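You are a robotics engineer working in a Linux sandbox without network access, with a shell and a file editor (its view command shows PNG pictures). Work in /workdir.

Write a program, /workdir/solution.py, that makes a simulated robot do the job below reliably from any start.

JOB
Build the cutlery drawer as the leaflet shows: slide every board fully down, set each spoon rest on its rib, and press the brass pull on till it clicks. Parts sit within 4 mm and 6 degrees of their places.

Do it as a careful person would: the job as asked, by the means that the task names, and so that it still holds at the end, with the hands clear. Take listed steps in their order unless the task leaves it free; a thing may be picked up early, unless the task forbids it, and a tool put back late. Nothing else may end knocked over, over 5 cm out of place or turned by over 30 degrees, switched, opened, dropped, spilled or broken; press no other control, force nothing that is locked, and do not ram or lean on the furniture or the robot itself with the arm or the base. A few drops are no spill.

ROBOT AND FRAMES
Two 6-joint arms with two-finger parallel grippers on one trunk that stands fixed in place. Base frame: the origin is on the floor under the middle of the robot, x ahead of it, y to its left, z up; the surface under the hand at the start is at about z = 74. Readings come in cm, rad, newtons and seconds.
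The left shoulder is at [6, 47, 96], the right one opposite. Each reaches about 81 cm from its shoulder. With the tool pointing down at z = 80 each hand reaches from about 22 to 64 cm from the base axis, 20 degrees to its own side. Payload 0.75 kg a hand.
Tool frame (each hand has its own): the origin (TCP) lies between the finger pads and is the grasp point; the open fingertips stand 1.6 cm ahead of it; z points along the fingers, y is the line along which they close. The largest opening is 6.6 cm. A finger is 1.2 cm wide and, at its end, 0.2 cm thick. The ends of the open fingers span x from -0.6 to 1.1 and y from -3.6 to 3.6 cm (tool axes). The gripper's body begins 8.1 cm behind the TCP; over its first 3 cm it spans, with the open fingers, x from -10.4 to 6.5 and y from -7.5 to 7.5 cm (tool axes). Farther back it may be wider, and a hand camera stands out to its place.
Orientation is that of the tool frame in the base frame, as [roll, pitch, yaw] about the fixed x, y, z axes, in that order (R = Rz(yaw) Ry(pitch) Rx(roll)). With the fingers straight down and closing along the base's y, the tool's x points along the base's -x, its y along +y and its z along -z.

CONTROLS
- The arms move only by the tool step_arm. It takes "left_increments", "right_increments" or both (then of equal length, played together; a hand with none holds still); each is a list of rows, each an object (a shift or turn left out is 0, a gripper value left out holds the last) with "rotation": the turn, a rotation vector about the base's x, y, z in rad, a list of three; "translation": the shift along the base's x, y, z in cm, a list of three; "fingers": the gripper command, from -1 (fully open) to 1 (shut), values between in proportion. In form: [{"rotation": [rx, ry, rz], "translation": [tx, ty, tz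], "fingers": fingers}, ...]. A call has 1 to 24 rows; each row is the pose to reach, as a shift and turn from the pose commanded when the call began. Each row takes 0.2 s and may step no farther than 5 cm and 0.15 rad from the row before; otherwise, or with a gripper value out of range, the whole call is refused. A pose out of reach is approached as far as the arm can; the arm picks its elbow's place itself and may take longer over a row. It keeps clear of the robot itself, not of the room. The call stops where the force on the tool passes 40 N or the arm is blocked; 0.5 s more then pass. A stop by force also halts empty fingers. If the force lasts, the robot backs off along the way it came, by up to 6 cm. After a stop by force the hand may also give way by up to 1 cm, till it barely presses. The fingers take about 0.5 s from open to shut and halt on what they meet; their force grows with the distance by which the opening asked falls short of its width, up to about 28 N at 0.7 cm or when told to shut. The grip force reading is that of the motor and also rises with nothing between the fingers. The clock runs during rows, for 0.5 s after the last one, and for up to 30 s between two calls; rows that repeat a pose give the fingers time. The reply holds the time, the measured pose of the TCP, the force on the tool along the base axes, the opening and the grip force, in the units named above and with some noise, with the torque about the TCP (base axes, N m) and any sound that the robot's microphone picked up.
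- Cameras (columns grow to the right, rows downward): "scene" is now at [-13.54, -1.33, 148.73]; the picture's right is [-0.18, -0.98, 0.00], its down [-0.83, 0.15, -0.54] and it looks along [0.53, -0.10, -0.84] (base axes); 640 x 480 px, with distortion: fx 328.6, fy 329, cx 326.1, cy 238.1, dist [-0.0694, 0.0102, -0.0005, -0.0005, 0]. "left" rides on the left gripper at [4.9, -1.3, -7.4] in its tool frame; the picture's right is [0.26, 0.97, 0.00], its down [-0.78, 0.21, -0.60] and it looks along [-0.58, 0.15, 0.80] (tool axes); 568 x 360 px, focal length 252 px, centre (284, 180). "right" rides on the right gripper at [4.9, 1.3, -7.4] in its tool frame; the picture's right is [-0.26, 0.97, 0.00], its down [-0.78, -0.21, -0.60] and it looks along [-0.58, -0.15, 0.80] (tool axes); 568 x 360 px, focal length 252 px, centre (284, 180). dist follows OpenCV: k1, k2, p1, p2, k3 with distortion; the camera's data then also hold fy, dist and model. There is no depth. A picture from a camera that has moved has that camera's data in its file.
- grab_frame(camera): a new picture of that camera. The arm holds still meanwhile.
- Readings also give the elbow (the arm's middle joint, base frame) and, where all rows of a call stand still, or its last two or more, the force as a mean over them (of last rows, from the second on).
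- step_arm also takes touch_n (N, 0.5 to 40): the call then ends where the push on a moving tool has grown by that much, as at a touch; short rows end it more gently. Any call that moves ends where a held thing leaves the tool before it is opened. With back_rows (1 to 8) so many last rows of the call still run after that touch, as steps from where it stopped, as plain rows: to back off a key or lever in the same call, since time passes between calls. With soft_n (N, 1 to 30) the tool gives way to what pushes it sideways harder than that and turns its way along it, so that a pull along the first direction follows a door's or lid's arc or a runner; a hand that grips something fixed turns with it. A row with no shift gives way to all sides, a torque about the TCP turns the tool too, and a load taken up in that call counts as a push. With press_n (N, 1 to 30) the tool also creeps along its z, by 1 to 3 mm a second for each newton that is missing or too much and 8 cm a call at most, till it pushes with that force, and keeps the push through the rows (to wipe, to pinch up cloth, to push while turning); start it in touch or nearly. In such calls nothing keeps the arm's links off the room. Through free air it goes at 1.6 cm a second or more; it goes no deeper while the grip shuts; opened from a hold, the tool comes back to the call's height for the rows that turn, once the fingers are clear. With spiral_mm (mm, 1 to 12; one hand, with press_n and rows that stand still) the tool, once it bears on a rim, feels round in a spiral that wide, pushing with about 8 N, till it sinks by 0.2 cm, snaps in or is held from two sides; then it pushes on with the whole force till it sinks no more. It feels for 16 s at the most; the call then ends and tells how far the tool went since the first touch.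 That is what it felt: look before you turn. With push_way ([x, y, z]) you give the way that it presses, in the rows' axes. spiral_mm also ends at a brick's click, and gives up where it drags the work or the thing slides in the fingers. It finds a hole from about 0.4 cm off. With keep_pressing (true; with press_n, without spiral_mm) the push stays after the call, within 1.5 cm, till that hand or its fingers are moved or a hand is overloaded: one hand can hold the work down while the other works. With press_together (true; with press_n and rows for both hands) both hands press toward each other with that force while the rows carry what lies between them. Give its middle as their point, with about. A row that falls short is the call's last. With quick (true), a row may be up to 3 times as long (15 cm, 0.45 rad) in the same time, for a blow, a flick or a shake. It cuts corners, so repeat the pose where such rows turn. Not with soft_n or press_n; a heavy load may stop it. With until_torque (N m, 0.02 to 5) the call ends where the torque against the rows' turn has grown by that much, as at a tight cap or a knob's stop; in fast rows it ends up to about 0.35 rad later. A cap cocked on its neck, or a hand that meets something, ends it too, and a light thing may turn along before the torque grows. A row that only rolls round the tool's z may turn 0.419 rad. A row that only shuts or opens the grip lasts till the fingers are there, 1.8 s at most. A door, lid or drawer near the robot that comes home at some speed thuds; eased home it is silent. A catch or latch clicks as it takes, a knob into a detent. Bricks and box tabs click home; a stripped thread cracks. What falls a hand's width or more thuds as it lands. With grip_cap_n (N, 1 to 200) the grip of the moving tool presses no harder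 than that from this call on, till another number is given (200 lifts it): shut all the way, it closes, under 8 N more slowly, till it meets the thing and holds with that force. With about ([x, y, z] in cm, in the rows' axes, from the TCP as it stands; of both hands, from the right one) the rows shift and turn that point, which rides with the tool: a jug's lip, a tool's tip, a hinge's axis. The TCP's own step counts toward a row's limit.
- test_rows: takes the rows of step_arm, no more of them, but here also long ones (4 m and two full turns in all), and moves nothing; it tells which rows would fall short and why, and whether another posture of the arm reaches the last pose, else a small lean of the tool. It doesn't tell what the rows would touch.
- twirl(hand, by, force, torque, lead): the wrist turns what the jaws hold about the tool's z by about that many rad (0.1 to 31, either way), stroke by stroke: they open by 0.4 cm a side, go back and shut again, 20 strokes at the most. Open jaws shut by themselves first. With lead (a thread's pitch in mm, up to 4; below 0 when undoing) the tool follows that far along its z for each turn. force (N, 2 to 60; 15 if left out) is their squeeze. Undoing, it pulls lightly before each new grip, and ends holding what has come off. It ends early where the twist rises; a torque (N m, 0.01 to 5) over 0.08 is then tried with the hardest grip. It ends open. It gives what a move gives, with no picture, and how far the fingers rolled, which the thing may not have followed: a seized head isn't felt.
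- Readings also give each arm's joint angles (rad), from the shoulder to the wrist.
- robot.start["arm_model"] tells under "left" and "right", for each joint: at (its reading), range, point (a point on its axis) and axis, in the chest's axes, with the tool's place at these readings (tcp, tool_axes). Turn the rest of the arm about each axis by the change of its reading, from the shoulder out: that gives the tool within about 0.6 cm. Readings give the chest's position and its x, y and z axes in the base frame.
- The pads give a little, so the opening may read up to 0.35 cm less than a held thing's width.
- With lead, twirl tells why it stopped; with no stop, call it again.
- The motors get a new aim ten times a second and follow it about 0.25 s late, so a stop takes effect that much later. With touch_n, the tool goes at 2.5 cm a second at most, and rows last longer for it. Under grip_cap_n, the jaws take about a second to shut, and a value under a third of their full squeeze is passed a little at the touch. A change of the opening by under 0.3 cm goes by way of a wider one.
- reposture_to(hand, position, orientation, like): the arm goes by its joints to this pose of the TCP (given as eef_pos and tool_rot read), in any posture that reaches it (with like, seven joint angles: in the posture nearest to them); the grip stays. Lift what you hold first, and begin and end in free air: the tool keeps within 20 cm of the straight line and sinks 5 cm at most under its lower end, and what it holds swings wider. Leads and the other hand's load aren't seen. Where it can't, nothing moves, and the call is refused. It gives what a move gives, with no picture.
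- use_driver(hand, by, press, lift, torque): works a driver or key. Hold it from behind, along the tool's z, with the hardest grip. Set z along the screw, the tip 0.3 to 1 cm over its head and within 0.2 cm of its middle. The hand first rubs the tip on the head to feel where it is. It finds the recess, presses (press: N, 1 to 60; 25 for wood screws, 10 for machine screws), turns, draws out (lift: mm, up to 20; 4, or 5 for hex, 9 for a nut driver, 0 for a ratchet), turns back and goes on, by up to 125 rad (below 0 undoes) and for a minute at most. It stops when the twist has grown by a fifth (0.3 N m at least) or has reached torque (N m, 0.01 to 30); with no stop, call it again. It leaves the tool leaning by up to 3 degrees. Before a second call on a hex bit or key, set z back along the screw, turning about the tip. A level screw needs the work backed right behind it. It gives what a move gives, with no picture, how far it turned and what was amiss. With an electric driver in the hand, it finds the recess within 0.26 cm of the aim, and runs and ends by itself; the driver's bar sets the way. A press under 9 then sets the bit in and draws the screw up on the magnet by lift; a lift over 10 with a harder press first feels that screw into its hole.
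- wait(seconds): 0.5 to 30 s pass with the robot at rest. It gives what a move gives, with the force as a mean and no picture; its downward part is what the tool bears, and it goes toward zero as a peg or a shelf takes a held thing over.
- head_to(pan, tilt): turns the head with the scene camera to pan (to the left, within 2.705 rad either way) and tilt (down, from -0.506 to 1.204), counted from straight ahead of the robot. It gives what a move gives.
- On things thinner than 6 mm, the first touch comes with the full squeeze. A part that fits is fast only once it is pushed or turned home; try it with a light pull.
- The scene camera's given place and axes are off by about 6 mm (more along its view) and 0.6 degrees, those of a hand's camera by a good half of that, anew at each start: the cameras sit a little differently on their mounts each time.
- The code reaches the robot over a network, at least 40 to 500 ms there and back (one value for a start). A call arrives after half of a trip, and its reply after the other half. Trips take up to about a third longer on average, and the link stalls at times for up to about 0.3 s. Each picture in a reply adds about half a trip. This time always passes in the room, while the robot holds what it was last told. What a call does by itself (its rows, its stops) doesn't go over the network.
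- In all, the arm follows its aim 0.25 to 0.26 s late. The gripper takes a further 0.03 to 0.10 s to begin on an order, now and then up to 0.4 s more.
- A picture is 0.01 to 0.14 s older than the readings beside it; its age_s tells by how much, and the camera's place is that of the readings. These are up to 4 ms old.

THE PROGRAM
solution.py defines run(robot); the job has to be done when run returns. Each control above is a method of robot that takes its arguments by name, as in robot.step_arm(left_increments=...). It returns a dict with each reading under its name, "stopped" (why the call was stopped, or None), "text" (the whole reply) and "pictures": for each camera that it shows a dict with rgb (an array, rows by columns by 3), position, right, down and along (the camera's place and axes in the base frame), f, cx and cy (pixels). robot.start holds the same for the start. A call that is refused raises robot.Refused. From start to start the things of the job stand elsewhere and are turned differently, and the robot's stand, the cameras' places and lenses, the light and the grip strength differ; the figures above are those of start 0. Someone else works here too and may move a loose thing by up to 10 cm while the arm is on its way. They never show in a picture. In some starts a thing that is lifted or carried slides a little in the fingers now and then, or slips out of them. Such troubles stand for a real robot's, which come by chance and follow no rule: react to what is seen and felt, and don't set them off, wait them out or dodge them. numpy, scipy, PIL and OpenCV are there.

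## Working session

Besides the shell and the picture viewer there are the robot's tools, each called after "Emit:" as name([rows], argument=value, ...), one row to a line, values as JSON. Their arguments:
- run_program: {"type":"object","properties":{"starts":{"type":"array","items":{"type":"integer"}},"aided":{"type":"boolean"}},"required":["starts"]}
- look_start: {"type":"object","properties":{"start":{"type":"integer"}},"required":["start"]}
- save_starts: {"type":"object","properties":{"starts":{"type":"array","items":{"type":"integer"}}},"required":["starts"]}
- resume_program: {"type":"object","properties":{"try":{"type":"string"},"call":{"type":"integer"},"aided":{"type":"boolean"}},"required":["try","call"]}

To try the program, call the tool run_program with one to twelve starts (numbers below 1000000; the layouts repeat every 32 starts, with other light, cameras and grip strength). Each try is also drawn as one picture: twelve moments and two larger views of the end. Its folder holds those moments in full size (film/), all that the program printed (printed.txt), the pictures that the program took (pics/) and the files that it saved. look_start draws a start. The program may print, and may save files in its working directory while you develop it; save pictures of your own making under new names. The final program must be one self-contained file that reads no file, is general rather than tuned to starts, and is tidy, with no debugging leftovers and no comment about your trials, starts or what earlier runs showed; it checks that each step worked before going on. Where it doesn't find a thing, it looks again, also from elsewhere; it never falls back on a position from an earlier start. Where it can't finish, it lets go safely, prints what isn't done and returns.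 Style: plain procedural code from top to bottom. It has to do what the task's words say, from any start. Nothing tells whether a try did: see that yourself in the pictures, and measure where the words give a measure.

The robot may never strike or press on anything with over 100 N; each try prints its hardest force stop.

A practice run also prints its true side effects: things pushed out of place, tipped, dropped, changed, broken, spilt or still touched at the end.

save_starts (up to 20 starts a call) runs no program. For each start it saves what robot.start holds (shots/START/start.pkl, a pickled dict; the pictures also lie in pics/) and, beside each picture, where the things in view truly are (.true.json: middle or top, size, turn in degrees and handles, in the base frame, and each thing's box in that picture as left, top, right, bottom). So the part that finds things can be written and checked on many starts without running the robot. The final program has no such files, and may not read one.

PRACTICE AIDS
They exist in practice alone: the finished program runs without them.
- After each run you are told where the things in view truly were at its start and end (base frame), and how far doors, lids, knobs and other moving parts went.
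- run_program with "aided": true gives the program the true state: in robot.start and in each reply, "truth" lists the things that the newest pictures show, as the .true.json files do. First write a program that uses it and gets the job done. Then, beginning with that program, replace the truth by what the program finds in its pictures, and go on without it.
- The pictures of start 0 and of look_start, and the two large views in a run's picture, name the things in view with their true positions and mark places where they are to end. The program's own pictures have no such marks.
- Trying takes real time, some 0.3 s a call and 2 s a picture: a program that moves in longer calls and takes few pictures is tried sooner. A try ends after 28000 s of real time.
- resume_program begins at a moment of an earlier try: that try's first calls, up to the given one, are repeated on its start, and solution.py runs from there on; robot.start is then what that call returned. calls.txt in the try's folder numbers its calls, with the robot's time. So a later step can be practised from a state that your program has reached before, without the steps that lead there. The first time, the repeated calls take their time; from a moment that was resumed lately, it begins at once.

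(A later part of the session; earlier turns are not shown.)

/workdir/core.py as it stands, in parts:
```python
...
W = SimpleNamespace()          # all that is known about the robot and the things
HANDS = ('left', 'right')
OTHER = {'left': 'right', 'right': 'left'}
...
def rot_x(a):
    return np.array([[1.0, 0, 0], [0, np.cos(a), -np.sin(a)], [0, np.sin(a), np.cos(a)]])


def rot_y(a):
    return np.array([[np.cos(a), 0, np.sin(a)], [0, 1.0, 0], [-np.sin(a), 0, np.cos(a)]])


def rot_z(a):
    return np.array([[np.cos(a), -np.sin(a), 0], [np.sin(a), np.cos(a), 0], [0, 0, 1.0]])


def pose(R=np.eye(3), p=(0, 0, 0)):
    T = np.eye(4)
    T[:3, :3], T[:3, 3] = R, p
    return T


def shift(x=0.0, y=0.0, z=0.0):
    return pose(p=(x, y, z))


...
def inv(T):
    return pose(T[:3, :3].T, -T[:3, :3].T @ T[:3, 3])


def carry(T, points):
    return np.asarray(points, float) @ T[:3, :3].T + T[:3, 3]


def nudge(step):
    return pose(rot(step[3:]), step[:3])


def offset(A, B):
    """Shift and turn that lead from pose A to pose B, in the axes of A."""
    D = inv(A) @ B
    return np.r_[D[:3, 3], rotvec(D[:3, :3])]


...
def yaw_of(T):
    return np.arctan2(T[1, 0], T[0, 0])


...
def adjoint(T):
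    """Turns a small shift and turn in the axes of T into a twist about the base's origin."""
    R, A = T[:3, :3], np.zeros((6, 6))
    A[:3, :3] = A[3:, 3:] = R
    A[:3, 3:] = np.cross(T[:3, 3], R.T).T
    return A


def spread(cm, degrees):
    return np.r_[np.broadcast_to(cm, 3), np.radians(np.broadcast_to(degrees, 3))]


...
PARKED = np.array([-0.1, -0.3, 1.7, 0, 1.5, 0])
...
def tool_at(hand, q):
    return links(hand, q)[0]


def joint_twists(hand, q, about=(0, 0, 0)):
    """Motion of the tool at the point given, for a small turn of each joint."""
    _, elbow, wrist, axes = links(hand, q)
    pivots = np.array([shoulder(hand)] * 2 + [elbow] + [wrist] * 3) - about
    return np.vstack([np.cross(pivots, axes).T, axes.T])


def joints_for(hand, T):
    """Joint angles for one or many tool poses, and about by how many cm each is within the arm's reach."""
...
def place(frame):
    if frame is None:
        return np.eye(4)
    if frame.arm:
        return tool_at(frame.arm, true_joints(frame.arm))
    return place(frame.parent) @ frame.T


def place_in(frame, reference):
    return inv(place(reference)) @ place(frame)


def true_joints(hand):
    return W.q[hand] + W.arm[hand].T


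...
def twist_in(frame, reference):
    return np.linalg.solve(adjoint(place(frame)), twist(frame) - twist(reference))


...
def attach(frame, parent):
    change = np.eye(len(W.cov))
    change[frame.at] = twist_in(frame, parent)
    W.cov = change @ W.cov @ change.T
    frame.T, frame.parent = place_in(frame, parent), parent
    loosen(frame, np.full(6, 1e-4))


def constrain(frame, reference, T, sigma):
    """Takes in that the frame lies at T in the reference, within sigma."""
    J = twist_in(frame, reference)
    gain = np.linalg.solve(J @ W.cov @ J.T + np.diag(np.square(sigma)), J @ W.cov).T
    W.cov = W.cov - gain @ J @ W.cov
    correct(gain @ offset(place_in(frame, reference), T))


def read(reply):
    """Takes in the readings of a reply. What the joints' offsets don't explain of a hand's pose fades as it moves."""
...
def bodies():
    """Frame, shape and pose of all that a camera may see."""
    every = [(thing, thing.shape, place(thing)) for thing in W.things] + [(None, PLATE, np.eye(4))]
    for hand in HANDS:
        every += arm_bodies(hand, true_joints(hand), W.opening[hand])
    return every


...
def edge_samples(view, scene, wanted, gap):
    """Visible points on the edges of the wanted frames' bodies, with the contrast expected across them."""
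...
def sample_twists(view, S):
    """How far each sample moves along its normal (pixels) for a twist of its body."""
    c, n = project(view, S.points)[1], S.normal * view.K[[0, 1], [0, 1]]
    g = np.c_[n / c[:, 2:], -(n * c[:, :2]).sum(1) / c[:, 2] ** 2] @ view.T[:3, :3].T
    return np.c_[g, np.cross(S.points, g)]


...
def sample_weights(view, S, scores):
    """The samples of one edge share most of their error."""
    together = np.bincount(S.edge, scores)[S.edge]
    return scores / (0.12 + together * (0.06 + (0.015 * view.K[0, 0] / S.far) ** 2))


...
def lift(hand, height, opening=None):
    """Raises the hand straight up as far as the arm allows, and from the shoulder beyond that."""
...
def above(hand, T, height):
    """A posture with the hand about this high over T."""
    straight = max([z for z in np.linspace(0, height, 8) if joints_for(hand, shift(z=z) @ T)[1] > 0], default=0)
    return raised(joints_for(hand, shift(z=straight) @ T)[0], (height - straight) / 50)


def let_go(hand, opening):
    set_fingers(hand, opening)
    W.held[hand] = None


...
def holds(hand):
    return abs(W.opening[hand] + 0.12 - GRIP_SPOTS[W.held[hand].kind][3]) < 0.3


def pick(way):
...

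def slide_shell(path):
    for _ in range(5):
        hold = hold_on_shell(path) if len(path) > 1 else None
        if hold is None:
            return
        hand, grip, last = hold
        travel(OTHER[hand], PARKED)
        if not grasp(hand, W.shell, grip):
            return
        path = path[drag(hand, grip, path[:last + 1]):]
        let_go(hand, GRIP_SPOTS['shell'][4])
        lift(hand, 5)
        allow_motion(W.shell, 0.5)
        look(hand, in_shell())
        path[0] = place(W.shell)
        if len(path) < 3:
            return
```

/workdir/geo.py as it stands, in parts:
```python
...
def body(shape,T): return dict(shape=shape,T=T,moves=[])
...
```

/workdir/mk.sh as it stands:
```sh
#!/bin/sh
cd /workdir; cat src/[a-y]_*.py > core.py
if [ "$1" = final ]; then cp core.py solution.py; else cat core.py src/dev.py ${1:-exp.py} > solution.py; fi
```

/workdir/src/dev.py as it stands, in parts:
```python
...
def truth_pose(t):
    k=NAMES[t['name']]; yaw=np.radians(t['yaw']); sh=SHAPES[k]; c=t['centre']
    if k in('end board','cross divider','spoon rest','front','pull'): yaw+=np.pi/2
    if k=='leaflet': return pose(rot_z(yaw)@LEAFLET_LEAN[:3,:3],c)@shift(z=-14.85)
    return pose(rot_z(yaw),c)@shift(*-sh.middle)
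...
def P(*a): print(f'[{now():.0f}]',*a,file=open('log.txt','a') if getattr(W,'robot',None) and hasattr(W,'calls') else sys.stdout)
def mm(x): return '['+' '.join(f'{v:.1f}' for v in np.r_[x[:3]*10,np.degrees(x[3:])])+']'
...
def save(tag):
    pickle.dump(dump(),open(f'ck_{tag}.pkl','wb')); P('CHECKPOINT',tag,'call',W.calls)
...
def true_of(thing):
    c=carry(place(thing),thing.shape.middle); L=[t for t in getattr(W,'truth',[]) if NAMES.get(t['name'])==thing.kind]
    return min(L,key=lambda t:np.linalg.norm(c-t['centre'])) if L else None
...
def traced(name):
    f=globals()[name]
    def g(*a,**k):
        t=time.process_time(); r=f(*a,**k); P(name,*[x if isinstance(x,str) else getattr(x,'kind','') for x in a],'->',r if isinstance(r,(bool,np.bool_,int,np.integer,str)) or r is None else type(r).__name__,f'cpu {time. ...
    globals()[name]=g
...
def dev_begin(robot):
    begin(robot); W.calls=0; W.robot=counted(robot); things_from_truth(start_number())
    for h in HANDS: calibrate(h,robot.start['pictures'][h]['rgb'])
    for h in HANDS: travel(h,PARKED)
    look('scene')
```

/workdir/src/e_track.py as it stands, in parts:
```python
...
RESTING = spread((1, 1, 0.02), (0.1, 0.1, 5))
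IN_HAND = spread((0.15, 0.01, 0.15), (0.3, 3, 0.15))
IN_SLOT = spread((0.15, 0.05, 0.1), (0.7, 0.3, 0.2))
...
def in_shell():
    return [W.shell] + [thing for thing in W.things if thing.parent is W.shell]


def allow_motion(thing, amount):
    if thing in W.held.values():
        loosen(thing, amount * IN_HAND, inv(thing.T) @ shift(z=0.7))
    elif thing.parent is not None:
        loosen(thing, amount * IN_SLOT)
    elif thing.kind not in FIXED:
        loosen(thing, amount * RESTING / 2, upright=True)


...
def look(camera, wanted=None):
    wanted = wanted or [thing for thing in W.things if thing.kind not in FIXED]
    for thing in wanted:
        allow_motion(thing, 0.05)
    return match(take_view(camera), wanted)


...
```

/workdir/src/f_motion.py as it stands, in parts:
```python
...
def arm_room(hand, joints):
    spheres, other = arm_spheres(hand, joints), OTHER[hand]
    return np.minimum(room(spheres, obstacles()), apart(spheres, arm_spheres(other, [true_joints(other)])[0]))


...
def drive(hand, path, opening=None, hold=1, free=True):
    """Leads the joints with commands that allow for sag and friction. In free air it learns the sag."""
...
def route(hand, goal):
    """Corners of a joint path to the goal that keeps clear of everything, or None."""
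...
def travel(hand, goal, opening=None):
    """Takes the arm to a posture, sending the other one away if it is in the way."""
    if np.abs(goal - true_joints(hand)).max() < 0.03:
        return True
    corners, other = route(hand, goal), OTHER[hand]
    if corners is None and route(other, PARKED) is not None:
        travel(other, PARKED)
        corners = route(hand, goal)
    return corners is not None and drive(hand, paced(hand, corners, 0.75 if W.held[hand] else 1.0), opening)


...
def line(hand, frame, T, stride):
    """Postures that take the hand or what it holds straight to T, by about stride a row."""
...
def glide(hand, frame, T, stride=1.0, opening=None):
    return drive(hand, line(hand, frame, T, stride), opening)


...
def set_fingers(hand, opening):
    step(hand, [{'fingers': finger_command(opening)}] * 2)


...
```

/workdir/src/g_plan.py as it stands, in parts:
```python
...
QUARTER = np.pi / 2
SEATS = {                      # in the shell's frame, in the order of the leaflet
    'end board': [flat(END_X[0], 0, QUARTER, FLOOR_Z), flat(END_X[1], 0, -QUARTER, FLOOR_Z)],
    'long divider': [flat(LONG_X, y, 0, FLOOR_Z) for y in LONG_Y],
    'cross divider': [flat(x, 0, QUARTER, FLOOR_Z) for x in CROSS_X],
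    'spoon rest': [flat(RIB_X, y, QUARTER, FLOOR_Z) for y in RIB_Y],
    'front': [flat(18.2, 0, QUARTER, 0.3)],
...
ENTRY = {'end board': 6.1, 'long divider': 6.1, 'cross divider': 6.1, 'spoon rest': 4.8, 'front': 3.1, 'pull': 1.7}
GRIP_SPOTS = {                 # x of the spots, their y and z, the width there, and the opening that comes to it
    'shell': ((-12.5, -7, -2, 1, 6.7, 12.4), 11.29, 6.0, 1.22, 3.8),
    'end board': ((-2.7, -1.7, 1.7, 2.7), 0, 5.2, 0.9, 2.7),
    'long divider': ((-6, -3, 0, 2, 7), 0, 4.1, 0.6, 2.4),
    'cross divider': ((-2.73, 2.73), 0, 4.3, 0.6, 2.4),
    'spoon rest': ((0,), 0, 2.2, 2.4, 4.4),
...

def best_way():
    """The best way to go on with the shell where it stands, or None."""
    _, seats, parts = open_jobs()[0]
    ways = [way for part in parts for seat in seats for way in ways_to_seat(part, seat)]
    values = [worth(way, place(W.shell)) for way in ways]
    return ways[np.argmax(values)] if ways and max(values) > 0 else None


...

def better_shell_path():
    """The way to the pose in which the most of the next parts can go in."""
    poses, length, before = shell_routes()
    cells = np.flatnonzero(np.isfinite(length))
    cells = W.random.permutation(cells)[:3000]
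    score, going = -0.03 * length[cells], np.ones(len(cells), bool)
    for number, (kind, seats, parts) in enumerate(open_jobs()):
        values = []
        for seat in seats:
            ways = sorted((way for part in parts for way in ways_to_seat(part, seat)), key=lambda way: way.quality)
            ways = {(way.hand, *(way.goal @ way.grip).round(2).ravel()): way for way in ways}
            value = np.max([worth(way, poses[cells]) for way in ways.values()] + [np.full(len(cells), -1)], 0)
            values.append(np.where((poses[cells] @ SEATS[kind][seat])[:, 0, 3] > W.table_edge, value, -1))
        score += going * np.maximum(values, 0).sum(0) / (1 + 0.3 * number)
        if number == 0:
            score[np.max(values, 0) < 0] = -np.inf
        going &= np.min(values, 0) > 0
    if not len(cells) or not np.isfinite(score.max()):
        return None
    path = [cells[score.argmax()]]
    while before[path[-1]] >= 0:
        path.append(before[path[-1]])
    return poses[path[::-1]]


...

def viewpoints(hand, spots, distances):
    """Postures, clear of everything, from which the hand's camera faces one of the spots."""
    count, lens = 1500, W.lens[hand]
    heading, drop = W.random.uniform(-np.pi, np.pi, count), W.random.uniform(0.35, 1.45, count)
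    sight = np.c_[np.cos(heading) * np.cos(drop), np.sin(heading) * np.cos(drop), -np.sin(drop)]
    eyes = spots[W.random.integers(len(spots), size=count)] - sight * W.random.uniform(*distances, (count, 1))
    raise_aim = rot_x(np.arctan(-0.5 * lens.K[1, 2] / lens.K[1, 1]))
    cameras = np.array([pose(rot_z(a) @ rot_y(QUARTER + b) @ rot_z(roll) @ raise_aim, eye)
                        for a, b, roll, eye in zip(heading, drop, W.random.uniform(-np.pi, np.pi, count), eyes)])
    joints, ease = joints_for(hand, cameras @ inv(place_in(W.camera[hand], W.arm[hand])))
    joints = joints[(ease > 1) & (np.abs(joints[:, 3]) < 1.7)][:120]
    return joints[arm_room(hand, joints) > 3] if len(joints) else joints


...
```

View /workdir/v/a.png

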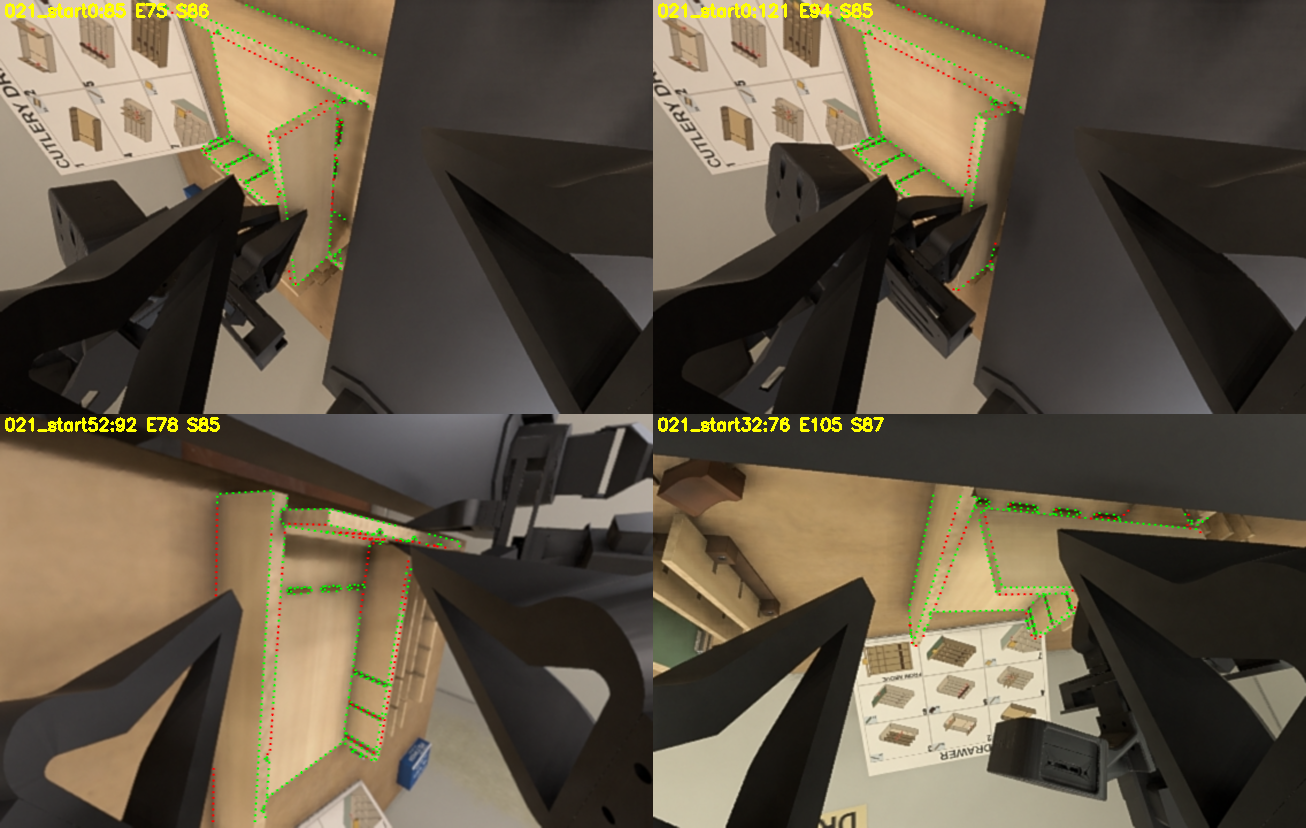

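```bash
cd /workdir
python - <<'EOF'
import re
def sub(f,a,b):
    s=open(f).read(); assert a in s,(f,a); open(f,'w').write(s.replace(a,b))
sub('src/e_track.py','inv(thing.T) @ shift(z=0.7))','inv(thing.T) @ shift(z=1.35))')
sub('src/e_track.py','IN_HAND = spread((0.15, 0.01, 0.15), (0.3, 3, 0.15))','IN_HAND = spread((0.08, 0.01, 0.08), (0.25, 3, 0.12))')
sub('src/f_motion.py','if corners is None and route(other, PARKED) is not None:','if corners is None and not W.held[other] and route(other, PARKED) is not None:')
sub('src/g_plan.py',"0, 5.2, 0.9, 2.7)","0, 4.2, 0.9, 2.5)")
sub('src/g_plan.py',"((-6, -3, 0, 2, 7), 0, 4.1, 0.6, 2.4)","((-6, -3, 0, 2, 7), 0, 3.4, 0.6, 2.3)")
sub('src/g_plan.py',"((-2.73, 2.73), 0, 4.3, 0.6, 2.4)","((-2.73, 2.73), 0, 3.6, 0.6, 2.3)")
s=open('src/g_plan.py').read()
i=s.index('def viewpoints')
s=s[:i]+'''def viewpoints(hand, spots, distances, most=120):
    """Postures, clear of everything, from which the hand's camera faces one of the spots."""
    count, lens = 15 * most, W.lens[hand]
    heading, drop = W.random.uniform(-np.pi, np.pi, count), W.random.uniform(0.35, 1.45, count)
    sight = np.c_[np.cos(heading) * np.cos(drop), np.sin(heading) * np.cos(drop), -np.sin(drop)]
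    eyes = spots[W.random.integers(len(spots), size=count)] - sight * W.random.uniform(*distances, (count, 1))
    raise_aim = rot_x(np.arctan(-0.5 * lens.K[1, 2] / lens.K[1, 1]))
    cameras = np.array([pose(rot_z(a) @ rot_y(QUARTER + b) @ rot_z(roll) @ raise_aim, eye)
                        for a, b, roll, eye in zip(heading, drop, W.random.uniform(-np.pi, np.pi, count), eyes)])
    return usable(hand, cameras @ inv(place_in(W.camera[hand], W.arm[hand])), most)


def usable(hand, tools, most):
    joints, ease = joints_for(hand, tools)
    joints = joints[(ease > 1) & (np.abs(joints[:, 3]) < 1.7)][:most]
    return joints[arm_room(hand, joints) > 3] if len(joints) else joints


def expected_doubt(hand, q, part, prior):
    """How unsure the part's ends would still be, relative to the shell, after a picture from this posture."""
    now, W.q[hand] = W.q[hand], q - W.arm[hand].T
    view = SimpleNamespace(name=hand, K=W.lens[hand].K, size=W.lens[hand].size, T=place(W.camera[hand]))
    scene = bodies()
    S = edge_samples(view, scene, [part] + in_shell(), 9.0)
    W.q[hand] = now
    G = sample_twists(view, S) @ adjoint(place(part))
    J = np.c_[G * (S.body == [body[0] for body in scene].index(part))[:, None], G]
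    information = J.T @ (J * sample_weights(view, S, np.where(np.abs(S.sign) > 0.25, 1.5, 0.15))[:, None])
    information[:6, :6] += np.linalg.inv(prior)
    information[6:, 6:] += np.diag(spread(0.5, 1) ** -2)
    half = part.shape.high[0]
    return np.sqrt(np.diag(np.linalg.inv(information))[:6] @ np.array([1.3, 1.3, 1, 2, half, 1.3 * half]) ** 2)


def watch(hand, part, anew=False):
    """Takes the hand to where its camera best shows how the part lies in the shell."""
    if W.opening[hand] < 6:
        set_fingers(hand, 6.6)
    now, J = true_joints(hand), twist_in(part, W.shell)
    prior = 2 * J @ W.cov @ J.T + np.diag(spread(0.1, (0.3, 1.5, 0.3)) ** 2)
    ends = carry(place(part), [(x * part.shape.high[0], 0, 1) for x in (-0.8, -0.3, 0.3, 0.8)])
    joints, options = viewpoints(hand, ends, (14, 32), 160)[:45], []
    if not anew and arm_room(hand, [now])[0] > 3:
        options.append((0.9 * expected_doubt(hand, now, part, prior), now))
    for _ in range(2):
        for q in joints:
            if not anew or np.linalg.norm(offset(tool_at(hand, now), tool_at(hand, q))[:3]) > 8:
                options.append((expected_doubt(hand, q, part, prior) * (1 + 0.05 * np.abs(q - now).max()), q))
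        options.sort(key=lambda option: option[0])
        nearby = [tool_at(hand, q) @ nudge(W.random.normal(size=6) * spread(2.5, 9)) for _, q in options[:4] * 12]
        joints = usable(hand, np.array(nearby), 48)[:20] if nearby else []
    return any(route(hand, q) is not None and travel(hand, q) for _, q in options[:6])
'''
open('src/g_plan.py','w').write(s)
EOF
cat > src/i_seat.py <<'EOF'
# ------------------------------------------------------------------ putting a part in

GUIDES = {'long divider': 'end board', 'cross divider': 'long divider', 'spoon rest': 'long divider'}


def seat_pose(way):
    """Where the part has to end; the parts that hold it may lie a little off their own seats."""
    kind, goal = way.part.kind, way.goal.copy()
    if kind in GUIDES:
        guides = [thing for thing in in_shell() if thing.kind == GUIDES[kind]]
        marks = [(-9, 0, 3), (9, 0, 3)]
        points = np.vstack([carry(guide.T, marks) for guide in guides])
        meant = np.vstack([carry(SEATS[guide.kind][guide.seat], marks) for guide in guides])
        slope, aside = np.polyfit(meant[:, 0], (points - meant)[:, 1], 1)
        goal[1, 3] += (aside + slope * goal[0, 3]) * min((10.7 - abs(goal[1, 3])) / 5.2, 1)
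        goal = goal @ pose(rot_z(slope * (kind == 'long divider')))
    return place(W.shell) @ goal


def misfit(way):
    """Shift and turn of the part from its seat; the shift along it is taken a little above its lower edge."""
    miss = offset(seat_pose(way), place(way.part))
    return miss + [1.2 * miss[4], 0, 0, 0, 0, 0]


def end_heights(way):
    half = way.part.shape.high[0]
    return carry(inv(seat_pose(way)) @ place(way.part), [(-half, 0, 0), (half, 0, 0)])[:, 2]


def gauge(way, touched=0.0, own=False):
    """Looks at the held part. If it has touched, it may have turned in the fingers and pushed the others."""
    allow_motion(way.part, touched)
    for thing in in_shell():
        allow_motion(thing, touched * (0.1 if thing is W.shell else 0.4))
    for camera in (OTHER[way.hand], way.hand)[:1 + own]:
        look(camera, [way.part] + in_shell())


def trim(way, moves, free=False):
    """Moves the part through rows of (along, across, up, turn) by shoulder and wrist alone: the other joints stick."""
    hand, T, q = way.hand, place(way.part), true_joints(way.hand)
    J = joint_twists(hand, q, carry(T, (0, 0, 1.2)))[np.ix_([0, 1, 2, 5], [1, 3, 4, 5])]
    J[:3] = rot_z(-yaw_of(T)) @ J[:3]
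    return drive(hand, q + np.linalg.solve(J, np.transpose(moves)).T @ np.eye(6)[[1, 3, 4, 5]], hold=2, free=free)


def toward(way, height, dither=(0, 0)):
    """The trim that takes the part to this height over its seat."""
    miss = misfit(way)
    return np.r_[dither, height, 0] - miss[[0, 1, 2, 5]]


def ramp(move, count):
    return np.outer(np.arange(1, count + 1) / count, move)


def hover(way, height):
    """Brings the part, from above, squarely to this height over its seat."""
    for _ in range(4):
        miss = misfit(way) - [0, 0, height + 1.1, 0, 0, 0]
        if (np.abs(miss) < spread((0.45, 0.45, 0.55), (1.5, 7 / way.part.shape.high[0], 3))).all():
            break
        T = seat_pose(way) @ shift(z=height + 0.9)
        if miss[2] < 0.6:
            glide(way.hand, way.part, shift(z=0.9) @ T, 0.4)
        glide(way.hand, way.part, T, 0.25)
        gauge(way)
    trim(way, ramp(toward(way, height), 6), True)
    gauge(way, own=True)


def wave(count, period):
    return np.sin(2 * np.pi * np.arange(1, count + 1) / period)


def enter(way, level, dither):
    """Lowers both ends of a board past the mouths of their grooves, swinging it gently so that they find them."""
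    half = way.part.shape.high[0]
    start = toward(way, level + 0.25, dither)
    sinking = np.r_[np.linspace(0, -0.55, 30), np.linspace(-0.6, -1.0, 12)]
    trim(way, np.vstack([ramp(start, 3), start + np.c_[np.zeros((42, 2)), sinking, 0.25 / half * wave(42, 12)]]))
    for _ in range(4):
        gauge(way, 1)
        heights = end_heights(way) - level
        if heights.max() < -0.35:
            return True
        if heights.min() > -0.35 or heights.min() < -0.27 * half:
            break
        side, miss = np.sign(heights[0] - heights[1]), misfit(way)
        lengthwise = 0.15 * side - miss[0] + 1.2 * miss[4]
        swing = 0.15 / half * wave(24, 12) - miss[5] / 2
        pushed = np.minimum(np.arange(1, 25) / 6, 1) * lengthwise + np.linspace(0, 0.1 * side, 24)
        trim(way, np.c_[pushed, -side * half * swing, np.linspace(0, -0.35, 24), swing])
    return False


def lower(way, height, stride=0.4):
    """Takes the part straight down to this height over its seat, as its grooves lead it."""
    drive(way.hand, line(way.hand, way.part, seat_pose(way) @ shift(z=height), stride), free=False)


def centre(way, tolerance):
    """Sets a board midway between the ends of its play."""
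    for _ in range(5):
        miss = misfit(way)
        if abs(miss[0]) < tolerance:
            break
        trim(way, ramp([-0.8 * miss[0], 0, 0, 0], 3))
        gauge(way, 0.2, own=True)


def leave(way):
    """Lets go of the part where it is in the shell, and takes the hand away."""
    hand, part = way.hand, way.part
    attach(part, W.shell)
    let_go(hand, GRIP_SPOTS[part.kind][3] + 1.1)
    lift(hand, 7)


def put_board(way):
    level = ENTRY[way.part.kind]
    for attempt in range(7):
        hover(way, level + 0.5)
        if enter(way, level, W.random.normal(size=2) * 0.04 * min(attempt, 3)):
            break
        drive(way.hand, line(way.hand, way.part, shift(z=level + 2 - end_heights(way).min()) @ place(way.part), 0.4))
        gauge(way, 0.5)
        if attempt % 2:
            watch(OTHER[way.hand], way.part, anew=True)
            gauge(way)
    else:
        return False
    lower(way, min(end_heights(way).min(), level - 2), 0.25)
    gauge(way, 0.5)
    lower(way, 0.5)
    gauge(way, 0.5, own=True)
    centre(way, 0.04 if way.part.kind == 'long divider' else 0.07)
    trim(way, ramp([0, 0, -misfit(way)[2] - 0.1, 0], 5))
    gauge(way, 0.3)
    return True


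def bring(way):
    """Carries the part over its seat and has the other hand look at it from two sides."""
    hand, part, other = way.hand, way.part, OTHER[way.hand]
    T = seat_pose(way) @ shift(z=ENTRY[part.kind] + 2.6)
    if not travel(hand, above(hand, T @ inv(part.T), 2)):
        return False
    glide(hand, part, T, 0.4)
    allow_motion(part, 1.5)
    look(hand, [part] + in_shell())
    for anew in (False, True):
        watch(other, part, anew)
        gauge(way)
    return holds(hand)
EOF
cat >> src/dev.py <<'EOF'
def state(tag,way):
    part=way.part; h=part.shape.high[0]; e=(carry(inv(seat_pose(way))@place(part),[(-h,0,0),(h,0,0)])-[(-h,0,0),(h,0,0)])*10
    o=offset(inv(way.grip),place_in(part,W.hand[way.hand]))
    P(tag,f'x {misfit(way)[0]*10:.1f} y {e[0,1]:.1f} {e[1,1]:.1f} z {e[0,2]:.1f} {e[1,2]:.1f} roll {np.degrees(misfit(way)[3]):.1f} inhand {np.degrees(o[4]):.1f} sh {part.share or 0:.2f}',W.reply[way.hand+'_force'])
_gauge=gauge
def gauge(way,*a,**k):
    _gauge(way,*a,**k); state(' '+sys._getframe(1).f_code.co_name,way)
def true_in_shell(thing):
    t,s=true_of(thing),true_of(W.shell)
    return 'no truth' if t is None or s is None else f"true in shell {carry(inv(truth_pose(s)),t['centre'])} tilt {t['tilt']} est {carry(place_in(thing,W.shell),thing.shape.middle)}"
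EOF
cat > exp.py <<'EOF'
for n in ('pick','slide_shell','better_shell_path','watch','best_way','bring','enter','put_board'): traced(n)
def run(robot):
    dev_begin(robot)
    slide_shell(better_shell_path())
    for n in range(5):
        for _ in range(3):
            way=best_way()
            if way: break
            slide_shell(better_shell_path())
        P('WAY',way.part.kind,way.hand,way.seat,way.grip[:3,2:].T.ravel()); W.way=way
        if not (pick(way) and bring(way) and put_board(way)): return
        leave(way); part=way.part; part.seat=way.seat
        allow_motion(part,1); constrain(part,W.shell,way.goal,spread((.3,.05,.03),(.7,.1,.4)))
        set_fingers(way.hand,6.6)
        for c in HANDS: look(c,in_shell())
        P('DONE',mm(misfit(way)),true_in_shell(part)); save(str(n))
EOF
./mk.sh; python -c "import solution"
```

```text
(no output)
```

Emit:
run_program(starts=[0,8,20], aided=true)

```text
start 0: the program ran to its end; ended at 503 s after 315 calls; force stops 0; side effects: none; picture: runs/022_start0/film.png
truly, at the start (base frame, cm): drawer shell middle [37.2, -4.5, 77.5], turned 90.0 degrees; grooved end board middle [39.5, 36.5, 77.6], turned -90.0 degrees; grooved end board middle [39.5, 32.5, 77.6], turned -90.0 degrees; long divider middle [39.5, 28.5, 77.0], turned 0.0 degrees; long divider middle [39.5, 24.7, 77.0], turned 0.0 degrees; long divider middle [39.5, 20.9, 77.0], turned 0.0 degrees; cross divider middle [42.5, -30.0, 77.0], turned -90.0 degrees; cross divider middle [42.5, -33.8, 77.0], turned -90.0 degrees; spoon rest middle [51.9, -57.3, 75.3], turned -171.0 degrees; spoon rest middle [67.3, -43.2, 75.3], turned 27.0 degrees; spoon rest middle [62.1, -29.1, 75.3], turned 55.0 degrees; spoon rest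 middle [27.3, -26.3, 75.3], turned 30.0 degrees; drawer front middle [42.5, -38.5, 78.8], turned -90.0 degrees; edge pull middle [31.3, -48.7, 74.8], turned -25.0 degrees
truly, at the end (base frame, cm): drawer shell middle [36.2, 4.9, 77.5], turned -3.0 degrees; grooved end board middle [51.4, 4.2, 78.0], turned 177.0 degrees; grooved end board middle [20.2, 5.6, 77.9], turned -3.0 degrees; long divider middle [35.7, 4.9, 77.3], turned -3.0 degrees; long divider middle [36.1, 10.4, 77.3], turned -3.0 degrees; long divider middle [35.6, -0.5, 77.3], turned -2.0 degrees; cross divider middle [42.5, -30.0, 77.0], turned -90.0 degrees; cross divider middle [42.5, -33.8, 77.0], turned -90.0 degrees; spoon rest middle [51.9, -57.3, 75.3], turned -171.0 degrees; spoon rest middle [67.3, -43.2, 75.3], turned 27.0 degrees; spoon rest middle [62.1, -29.1, 75.3], turned 55.0 degrees; drawer front middle [42.5, -38.5, 78.8], turned -90.0 degrees; drawer leaflet middle [72.7, 0.9, 87.3], turned -79.0 degrees

start 8: the program ran to its end; ended at 293 s after 145 calls; force stops 0; side effects: cutlery end1 is still touched; picture: runs/022_start8/film.png
truly, at the start (base frame, cm): drawer shell middle [51.3, -5.0, 77.5], turned 90.0 degrees; grooved end board middle [49.5, 36.5, 77.6], turned -90.0 degrees; grooved end board middle [49.5, 32.5, 77.6], turned -90.0 degrees; long divider middle [49.5, 28.5, 77.0], turned 0.0 degrees; long divider middle [49.5, 24.7, 77.0], turned 0.0 degrees; long divider middle [49.5, 20.9, 77.0], turned 0.0 degrees; cross divider middle [52.5, -30.0, 77.0], turned -90.0 degrees; cross divider middle [52.5, -33.8, 77.0], turned -90.0 degrees; spoon rest middle [67.0, -48.5, 75.3], turned -99.0 degrees; spoon rest middle [38.3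, -49.6, 75.3], turned -63.0 degrees; spoon rest middle [59.9, -44.8, 75.3], turned 101.0 degrees; spoon rest middle [58.9, -54.9, 75.3], turned -152.0 degrees; drawer front middle [52.5, -38.5, 78.8], turned -90.0 degrees; edge pull middle [47.0, -46.6, 74.8], turned -1.0 degrees
truly, at the end (base frame, cm): drawer shell middle [40.2, -1.9, 77.5], turned 59.0 degrees; grooved end board middle [49.5, 36.5, 77.6], turned -90.0 degrees; grooved end board middle [46.6, 11.2, 83.4], turned -120.0 degrees; long divider middle [49.5, 28.5, 77.0], turned 0.0 degrees; long divider middle [49.5, 24.7, 77.0], turned 0.0 degrees; long divider middle [49.5, 20.9, 77.0], turned 0.0 degrees; cross divider middle [52.5, -30.0, 77.0], turned -90.0 degrees; cross divider middle [52.5, -33.8, 77.0], turned -90.0 degrees; spoon rest middle [67.0, -48.5, 75.3], turned -99.0 degrees; spoon rest middle [38.3, -49.6, 75.3], turned -63.0 degrees; spoon rest middle [59.9, -44.8, 75.3], turned 101.0 degrees; spoon rest middle [58.9, -54.9, 75.3], turned -152.0 degrees; drawer front middle [52.5, -38.5, 78.8], turned -90.0 degrees; edge pull middle [47.0, -46.6, 74.8], turned -1.0 degrees; drawer leaflet middle [84.8, 2.1, 87.3], turned -98.0 degrees

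start 20: the program ran to its end; ended at 501 s after 290 calls; force stops 0; side effects: none; picture: runs/022_start20/film.png
truly, at the start (base frame, cm): drawer shell middle [41.4, -2.5, 77.5], turned -1.0 degrees; grooved end board middle [39.5, 36.5, 77.6], turned -90.0 degrees; grooved end board middle [39.5, 32.5, 77.6], turned -90.0 degrees; long divider middle [39.5, 28.5, 77.0], turned 0.0 degrees; long divider middle [39.5, 24.7, 77.0], turned 0.0 degrees; long divider middle [39.5, 20.9, 77.0], turned 0.0 degrees; cross divider middle [42.5, -30.0, 77.0], turned -90.0 degrees; cross divider middle [42.5, -33.8, 77.0], turned -90.0 degrees; spoon rest middle [36.8, -61.6, 75.3], turned -46.0 degrees; spoon rest middle [44.2, -51.1, 75.3], turned 154.0 degrees; spoon rest middle [64.0, -24.8, 75.3], turned -165.0 degrees; spoon rest middle [60.9, -46.5, 75.3], turned -142.0 degrees; drawer front middle [42.5, -38.5, 78.8], turned -90.0 degrees; edge pull middle [37.3, -54.4, 74.8], turned -118.0 degrees
truly, at the end (base frame, cm): drawer shell middle [36.5, 3.9, 77.5], turned 0.0 degrees; grooved end board middle [51.7, 3.9, 78.0], turned -180.0 degrees; grooved end board middle [20.5, 3.7, 77.9], turned 0.0 degrees; long divider middle [35.7, 3.1, 80.3], turned -2.0 degrees; long divider middle [36.1, 9.3, 77.3], turned 0.0 degrees; long divider middle [36.2, -1.7, 77.3], turned 0.0 degrees; cross divider middle [42.5, -30.0, 77.0], turned -90.0 degrees; cross divider middle [42.5, -33.8, 77.0], turned -90.0 degrees; spoon rest middle [44.2, -51.1, 75.3], turned 154.0 degrees; spoon rest middle [64.0, -24.8, 75.3], turned -165.0 degrees; spoon rest middle [60.9, -46.5, 75.3], turned -142.0 degrees; drawer front middle [42.5, -38.5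, 78.8], turned -90.0 degrees; edge pull middle [37.3, -54.4, 74.8], turned -118.0 degrees; drawer leaflet middle [73.8, 2.6, 87.3], turned -100.0 degrees
```

```bash
cd /workdir; for s in 0 8; do echo == $s; grep -v "look#\|watch\|best_way\|CHECKP" runs/022_start$s/log.txt | sed 's/ \[[-0-9., ]*\]$//' | cut -c1-130 | head -75; done
```

```text
== 0
[6] better_shell_path -> ndarray cpu 5.3
[58] slide_shell  -> None cpu 5.1
[58] WAY end board left 0
[74] pick  -> True cpu 1.4
[90]  bring x 2.5 y 1.4 2.6 z 79.5 84.8 roll -0.7 inhand 0.1 sh 0.93
[99]  bring x 3.6 y 1.3 2.0 z 77.8 83.4 roll -0.6 inhand 0.1 sh 0.87
[99] bring  -> True cpu 3.7
[102]  hover x -2.2 y 0.1 -0.1 z 76.2 74.2 roll -0.1 inhand 0.1 sh 0.88
[105]  hover x 0.6 y 0.9 0.4 z 65.5 67.5 roll 0.2 inhand 0.4 sh 0.74
[116]  enter x 0.4 y -0.6 1.0 z 46.4 61.1 roll 0.1 inhand -2.1 sh 0.93
[123]  enter x -1.8 y -0.6 -0.0 z 40.7 56.1 roll -0.2 inhand -2.5 sh 0.95
[123] enter    -> True cpu 0.4
[125]  put_board x -0.9 y -1.5 -0.9 z 44.9 44.1 roll -0.4 inhand -2.5 sh 0.96
[128]  put_board x -0.7 y -1.4 0.2 z 12.0 4.6 roll -0.4 inhand -1.1 sh 0.56
[131]  put_board x -1.5 y -2.9 -1.0 z 2.2 -0.2 roll -1.1 inhand -2.1 sh 0.71
[131] put_board  -> True cpu 2.0
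[136] DONE [-0.1 -0.5 0.4 -0.9 0.0 0.2] true in shell [-15.94  -0.01   4.  ] tilt 0 est
[136] WAY end board left 1
[160] pick  -> True cpu 1.6
[199]  bring x -1.3 y 5.7 6.9 z 84.3 73.8 roll 0.2 inhand 2.9 sh 1.01
[204]  bring x -1.1 y 6.3 7.4 z 84.0 73.8 roll 0.2 inhand 2.9 sh 0.75
[204] bring  -> True cpu 7.9
[207]  hover x 2.1 y -0.7 -0.8 z 76.6 77.2 roll 0.1 inhand 2.9 sh 0.85
[209]  hover x -0.8 y -0.1 -1.1 z 70.1 67.5 roll 0.8 inhand 2.7 sh 0.71
[221]  enter x -0.1 y 0.0 -0.3 z 52.5 49.9 roll 0.1 inhand 2.7 sh 0.88
[221] enter    -> True cpu 0.2
[223]  put_board x -0.9 y -0.3 -0.7 z 39.4 38.0 roll -0.2 inhand 3.0 sh 0.85
[226]  put_board x -1.1 y -0.5 -0.8 z 4.6 4.1 roll -0.0 inhand 3.4 sh 0.61
[228]  centre x -0.6 y -0.5 -0.4 z 2.6 2.0 roll 0.0 inhand 3.7 sh 0.58
[232]  put_board x 0.0 y -0.0 -0.0 z 1.3 0.7 roll 0.3 inhand 3.9 sh 0.64
[232] put_board  -> True cpu 3.2
[237] DONE [-0.6 3.8 1.0 4.0 0.0 0.1] true in shell [15.12  0.09  3.9 ] tilt 0 est
[237] WAY long divider left 1
[253] pick  -> True cpu 0.7
[264]  bring x -1.2 y 6.5 7.0 z 84.9 79.0 roll 1.0 inhand -0.2 sh 1.31
[274]  bring x -2.8 y 7.7 7.7 z 81.8 77.0 roll 1.6 inhand -0.5 sh 0.70
[274] bring  -> True cpu 4.4
[278]  hover x 0.0 y -1.2 -2.6 z 75.8 77.5 roll -0.1 inhand -0.5 sh 0.71
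[280]  hover x -1.4 y 2.2 0.6 z 69.0 62.3 roll 0.6 inhand 0.8 sh 0.68
[292]  enter x -2.2 y -0.2 -0.2 z 53.7 53.3 roll 1.3 inhand -0.5 sh 0.79
[292] enter    -> True cpu 0.2
[294]  put_board x -2.2 y 0.0 -0.5 z 40.5 38.7 roll 0.3 inhand -0.5 sh 0.83
[297]  put_board x -1.8 y 0.9 -1.1 z 5.4 5.8 roll -0.2 inhand -0.6 sh 0.40
[300]  centre x -1.8 y 0.8 -0.9 z 3.1 3.7 roll -0.4 inhand -0.5 sh 0.44
[302]  centre x -1.2 y 0.7 -0.8 z 1.5 2.6 roll -0.4 inhand -0.4 sh 0.45
[305]  centre x -1.8 y 1.0 -0.4 z 1.0 2.0 roll -0.4 inhand -0.4 sh 0.42
[308]  centre x -1.2 y 1.0 -0.4 z -0.3 2.0 roll -0.4 inhand -0.4 sh 0.47
[310]  centre x -1.3 y 1.0 -0.3 z -0.3 1.4 roll -0.4 inhand -0.3 sh 0.43
[313]  put_board x -1.8 y 0.6 -0.0 z -1.4 0.2 roll -0.5 inhand -0.3 sh 0.88
[313] put_board  -> True cpu 5.5
[318] DONE [-0.9 -3.7 0.1 -5.1 -0.3 -0.0] true in shell [-0.5   0.07  3.3 ] tilt 0 est
[318] WAY long divider left 2
[331] pick  -> True cpu 0.5
[341]  bring x -4.2 y 6.3 5.8 z 84.2 81.4 roll 1.4 inhand -0.2 sh 0.90
[356]  bring x -3.0 y 7.1 6.3 z 83.1 80.3 roll 1.8 inhand -0.1 sh 0.96
[356] bring  -> True cpu 8.3
[360]  hover x 2.5 y -0.5 1.7 z 72.6 73.8 roll 0.2 inhand -0.1 sh 0.98
[363]  hover x -2.4 y 1.0 -0.3 z 61.6 63.2 roll 0.2 inhand -1.6 sh 0.80
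[374]  enter x -1.0 y 0.8 -0.1 z 54.3 52.0 roll 0.8 inhand -0.4 sh 0.72
[374] enter    -> True cpu 0.3
[377]  put_board x -0.2 y 0.5 -0.6 z 42.4 41.6 roll -0.3 inhand -0.5 sh 0.68
[380]  put_board x -0.7 y 0.9 -0.3 z 4.5 5.2 roll -0.3 inhand -0.8 sh 0.73
[383]  centre x -1.0 y 1.1 -0.7 z 4.2 4.7 roll -0.3 inhand -0.8 sh 0.72
[385]  centre x -1.5 y 1.1 -0.7 z 2.0 3.6 roll -0.4 inhand -0.8 sh 0.69
[388]  centre x -0.9 y 0.8 -1.1 z 1.2 4.1 roll -0.5 inhand -0.8 sh 0.68
[391]  centre x -0.8 y 0.6 -1.3 z 1.3 4.0 roll -0.5 inhand -0.7 sh 0.69
[394]  centre x -0.6 y 0.6 -1.4 z 1.0 4.0 roll -0.5 inhand -0.8 sh 0.68
[397]  put_board x 0.2 y 0.2 -2.3 z 0.3 3.0 roll -0.8 inhand -0.4 sh 0.69
[397] put_board  -> True cpu 7.8
[402] DONE [-0.1 -0.4 0.5 -0.3 -0.1 -0.2] true in shell [-0.38  5.29  3.3 ] tilt 0 est
[402] WAY long divider left 0
[415] pick  -> True cpu 0.6
[433]  bring x 2.4 y 7.1 4.8 z 80.5 83.0 roll 1.9 inhand -0.4 sh 0.77
[449]  bring x 2.2 y 8.4 7.1 z 79.0 79.8 roll 1.9 inhand -0.3 sh 0.78
[449] bring  -> True cpu 8.6
== 8
[7] better_shell_path -> ndarray cpu 5.7
[44] slide_shell  -> None cpu 2.7
[44] WAY end board left 1
[58] pick  -> True cpu 1.4
[75]  bring x -1.0 y 5.0 7.3 z 80.3 77.7 roll 0.1 inhand -0.2 sh 0.47
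[92]  bring x -2.1 y 5.8 8.3 z 79.7 76.7 roll 0.0 inhand -0.2 sh 0.39
[92] bring  -> True cpu 18.1
[96]  hover x 4.0 y 0.5 0.5 z 77.4 81.7 roll -0.1 inhand -0.2 sh 0.38
[100]  hover x -0.6 y -0.5 -0.9 z 74.7 75.0 roll -0.1 inhand -0.2 sh 0.29
[104]  hover x -1.8 y 1.2 1.7 z 65.7 63.9 roll 0.5 inhand -0.2 sh 0.14
[116]  enter x 2.6 y -0.0 1.8 z 61.0 61.4 roll -0.1 inhand -0.2 sh 0.21
[116] enter    -> False cpu 0.7
[119]  put_board x 2.7 y 0.6 1.8 z 77.6 76.4 roll -0.1 inhand -0.2 sh 0.18
[122]  hover x 3.7 y -0.7 -0.5 z 72.9 70.9 roll -0.3 inhand -0.1 sh 0.17
[134]  enter x 1.2 y -1.2 -1.2 z 64.0 56.9 roll -0.3 inhand -0.1 sh 0.20
[142]  enter x 2.2 y -1.3 -1.7 z 62.9 57.4 roll -0.2 inhand -0.1 sh 0.21
[149]  enter x 2.7 y -1.3 -1.2 z 63.0 57.1 roll -0.2 inhand -0.1 sh 0.19
[156]  enter x 2.9 y -0.9 -1.1 z 63.0 57.1 roll -0.3 inhand -0.1 sh 0.20
[164] enter    -> False cpu 2.9
[166]  put_board x -0.4 y -1.2 -0.6 z 83.5 73.7 roll -0.2 inhand -0.1 sh 0.19
[170]  put_board x 0.8 y -2.2 -1.1 z 85.3 76.6 roll -0.4 inhand -0.1 sh 0.33
[175]  hover x -1.2 y -1.8 -2.3 z 75.5 75.5 roll -0.0 inhand -0.1 sh 0.30
[178]  hover x -1.0 y 1.0 0.6 z 65.2 63.4 roll 0.2 inhand -0.1 sh 0.22
[190]  enter x 1.7 y 3.1 5.9 z 59.9 59.3 roll 0.2 inhand -0.1 sh 0.32
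[190] enter    -> False cpu 0.6
[193]  put_board x 2.6 y 3.8 6.0 z 81.5 80.5 roll 0.4 inhand -0.1 sh 0.33
[196]  hover x -0.5 y -1.3 -0.7 z 74.6 74.5 roll -0.1 inhand -0.1 sh 0.31
[200]  hover x -0.6 y 0.6 0.1 z 67.3 66.7 roll 0.3 inhand -0.1 sh 0.12
[212]  enter x 0.3 y -0.7 -1.5 z 61.6 60.4 roll 0.4 inhand -0.1 sh 0.31
[212] enter    -> False cpu 0.8
[215]  put_board x -1.1 y 0.3 -1.3 z 79.4 76.2 roll 0.5 inhand -0.1 sh 0.29
[220]  put_board x -0.2 y 0.4 -1.4 z 80.9 78.6 roll 0.4 inhand -0.1 sh 0.14
[223]  hover x 2.6 y -0.6 -1.6 z 71.8 69.8 roll 0.5 inhand -0.1 sh 0.14
[235]  enter x 0.1 y 0.5 2.1 z 63.5 57.0 roll 1.2 inhand -0.1 sh 0.18
[243]  enter x 2.6 y 1.8 0.6 z 62.0 58.0 roll 1.6 inhand -0.1 sh 0.18
[243] enter    -> False cpu 1.7
[246]  put_board x 1.6 y 1.9 1.5 z 82.5 76.3 roll 1.7 inhand -0.1 sh 0.16
[250]  hover x -0.3 y 0.9 -0.1 z 75.4 75.8 roll -0.0 inhand -0.1 sh 0.18
[253]  hover x -1.5 y 0.3 0.1 z 65.3 63.5 roll 0.0 inhand -0.1 sh 0.17
[265]  enter x 3.2 y -0.0 0.6 z 60.1 61.1 roll 0.1 inhand -0.1 sh 0.16
[265] enter    -> False cpu 0.7
[268]  put_board x 5.4 y 0.8 0.8 z 81.7 82.7 roll 0.2 inhand -0.1 sh 0.15
[273]  put_board x 6.3 y 0.1 -0.2 z 83.2 85.1 roll 0.2 inhand -0.1 sh 0.33
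[275]  hover x -3.3 y 1.0 0.8 z 73.5 73.5 roll 0.1 inhand -0.1 sh 0.22
[278]  hover x 0.3 y -0.7 -0.6 z 68.5 70.7 roll -0.2 inhand -0.1 sh 0.20
[290]  enter x 1.1 y -1.0 0.9 z 60.1 61.1 roll 0.1 inhand -0.1 sh 0.22
[290] enter    -> False cpu 0.7
[293]  put_board x 3.6 y -0.9 0.2 z 81.7 83.4 roll -0.0 inhand -0.1 sh 0.34
[293] put_board  -> False cpu 32.3
```

```bash
cd /workdir && grep -v "look#\|watch\|best_way\|CHECKP" runs/022_start20/log.txt | sed 's/ \[[-0-9., ]*\]$//' | cut -c1-130 | tail -n 52
```

```text
[243]  hover x 0.8 y -1.6 1.0 z 66.0 67.4 roll 1.7 inhand -0.9 sh 0.67
[255]  enter x -2.6 y -3.2 -4.5 z 61.4 49.2 roll 1.3 inhand 1.0 sh 0.66
[262]  enter x -2.5 y -5.4 -7.9 z 62.1 44.3 roll 1.1 inhand 3.1 sh 0.67
[269]  enter x -2.3 y -6.8 -10.9 z 59.4 41.6 roll 0.9 inhand 3.8 sh 0.68
[276]  enter x -1.8 y -10.6 -13.1 z 57.2 43.3 roll 0.4 inhand 3.8 sh 0.63
[276] enter    -> True cpu 2.9
[280]  put_board x -5.1 y -1.0 -3.1 z 60.9 22.1 roll -0.7 inhand 10.6 sh 0.63
[283]  put_board x 1.3 y -3.7 -8.3 z 13.9 18.7 roll -0.6 inhand 10.6 sh 0.41
[286]  centre x 1.1 y -2.9 -8.9 z 14.2 18.5 roll -0.5 inhand 10.6 sh 0.43
[289]  centre x 1.3 y -3.1 -9.6 z 14.2 18.4 roll -0.6 inhand 10.6 sh 0.41
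[292]  centre x 1.3 y -3.2 -9.8 z 14.3 18.4 roll -0.6 inhand 10.6 sh 0.41
[295]  centre x 1.4 y -2.8 -10.3 z 14.7 18.2 roll -0.7 inhand 10.6 sh 0.39
[298]  centre x 0.7 y -2.7 -10.7 z 15.6 17.2 roll -0.6 inhand 10.6 sh 0.38
[301]  put_board x 3.2 y -4.5 -13.6 z 8.2 12.3 roll -1.2 inhand 10.6 sh 0.19
[301] put_board  -> True cpu 13.1
[306] DONE [2.9 -4.4 0.5 3.7 0.1 -1.5] true in shell [-0.8 -0.7  6.3] tilt 12 est
[306] WAY long divider left 2
[320] pick  -> True cpu 0.9
[330]  bring x 3.2 y 5.1 4.4 z 85.5 76.9 roll 0.8 inhand -0.5 sh 0.76
[340]  bring x 2.1 y 6.2 6.5 z 84.8 74.5 roll 0.7 inhand -0.4 sh 0.85
[340] bring  -> True cpu 5.7
[344]  hover x -1.5 y -1.1 0.7 z 74.3 74.1 roll -0.2 inhand -0.3 sh 0.86
[347]  hover x 1.5 y 3.2 3.7 z 63.8 63.0 roll 0.7 inhand -0.3 sh 0.79
[360]  enter x 0.3 y -0.6 0.9 z 55.6 50.1 roll -0.2 inhand -0.2 sh 0.68
[360] enter    -> True cpu 1.2
[363]  put_board x 0.1 y -0.6 -0.1 z 41.5 43.4 roll -0.4 inhand -0.4 sh 0.67
[366]  put_board x 0.2 y -0.6 -0.0 z 6.8 2.7 roll -0.5 inhand 0.3 sh 0.77
[370]  put_board x 0.7 y -0.3 0.5 z 2.5 -1.5 roll -0.4 inhand 0.3 sh 0.51
[370] put_board  -> True cpu 7.1
[376] DONE [0.7 0.4 0.1 -0.3 -0.1 0.1] true in shell [-0.3  5.4  3.3] tilt 0 est
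[376] WAY long divider left 0
[389] pick  -> True cpu 0.9
[405]  bring x 8.8 y -0.7 2.8 z 57.5 109.5 roll -1.2 inhand -0.3 sh 0.69
[416]  bring x 8.9 y -0.3 1.9 z 57.0 109.2 roll -1.3 inhand -0.3 sh 0.96
[416] bring  -> True cpu 6.3
[420]  hover x -0.9 y 3.5 0.7 z 75.1 73.2 roll 0.2 inhand -0.2 sh 0.93
[423]  hover x -0.2 y -0.4 -0.9 z 68.1 64.1 roll -0.2 inhand -0.2 sh 0.41
[436]  enter x -0.4 y -2.4 -0.7 z 59.8 54.2 roll -0.1 inhand 0.3 sh 0.91
[443]  enter x 0.2 y -1.7 -1.3 z 58.5 52.9 roll 0.0 inhand 1.0 sh 0.95
[450]  enter x 0.4 y -1.6 -1.7 z 59.2 51.2 roll -0.1 inhand 2.0 sh 0.99
[458]  enter x 0.5 y -2.8 -1.5 z 60.3 48.1 roll -0.4 inhand 3.3 sh 0.75
[465] enter    -> False cpu 3.3
[467]  put_board x 1.8 y -6.7 -3.0 z 94.4 80.3 roll -1.2 inhand 4.5 sh 0.91
[470]  hover x -1.5 y 0.6 0.6 z 72.2 72.1 roll -0.1 inhand 4.4 sh 0.98
[473]  hover x -1.4 y 1.3 2.5 z 65.4 66.4 roll 0.7 inhand 4.3 sh 0.61
[485]  enter x -0.6 y -0.5 -0.7 z 50.0 56.6 roll 0.5 inhand 4.0 sh 0.76
[485] enter    -> True cpu 0.6
[487]  put_board x -0.8 y -0.5 -0.2 z 41.8 43.0 roll 0.1 inhand 3.8 sh 0.73
[491]  put_board x -0.2 y -0.8 -1.6 z 10.7 11.0 roll 0.2 inhand 3.6 sh 0.63
[494]  put_board x -0.0 y -1.4 -1.3 z 0.1 4.5 roll -0.0 inhand 3.1 sh 0.56
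[494] put_board  -> True cpu 10.9
[500] DONE [0.9 -0.4 -0.0 0.4 -0.0 0.2] true in shell [-0.3 -5.6  3.3] tilt 0 est
```

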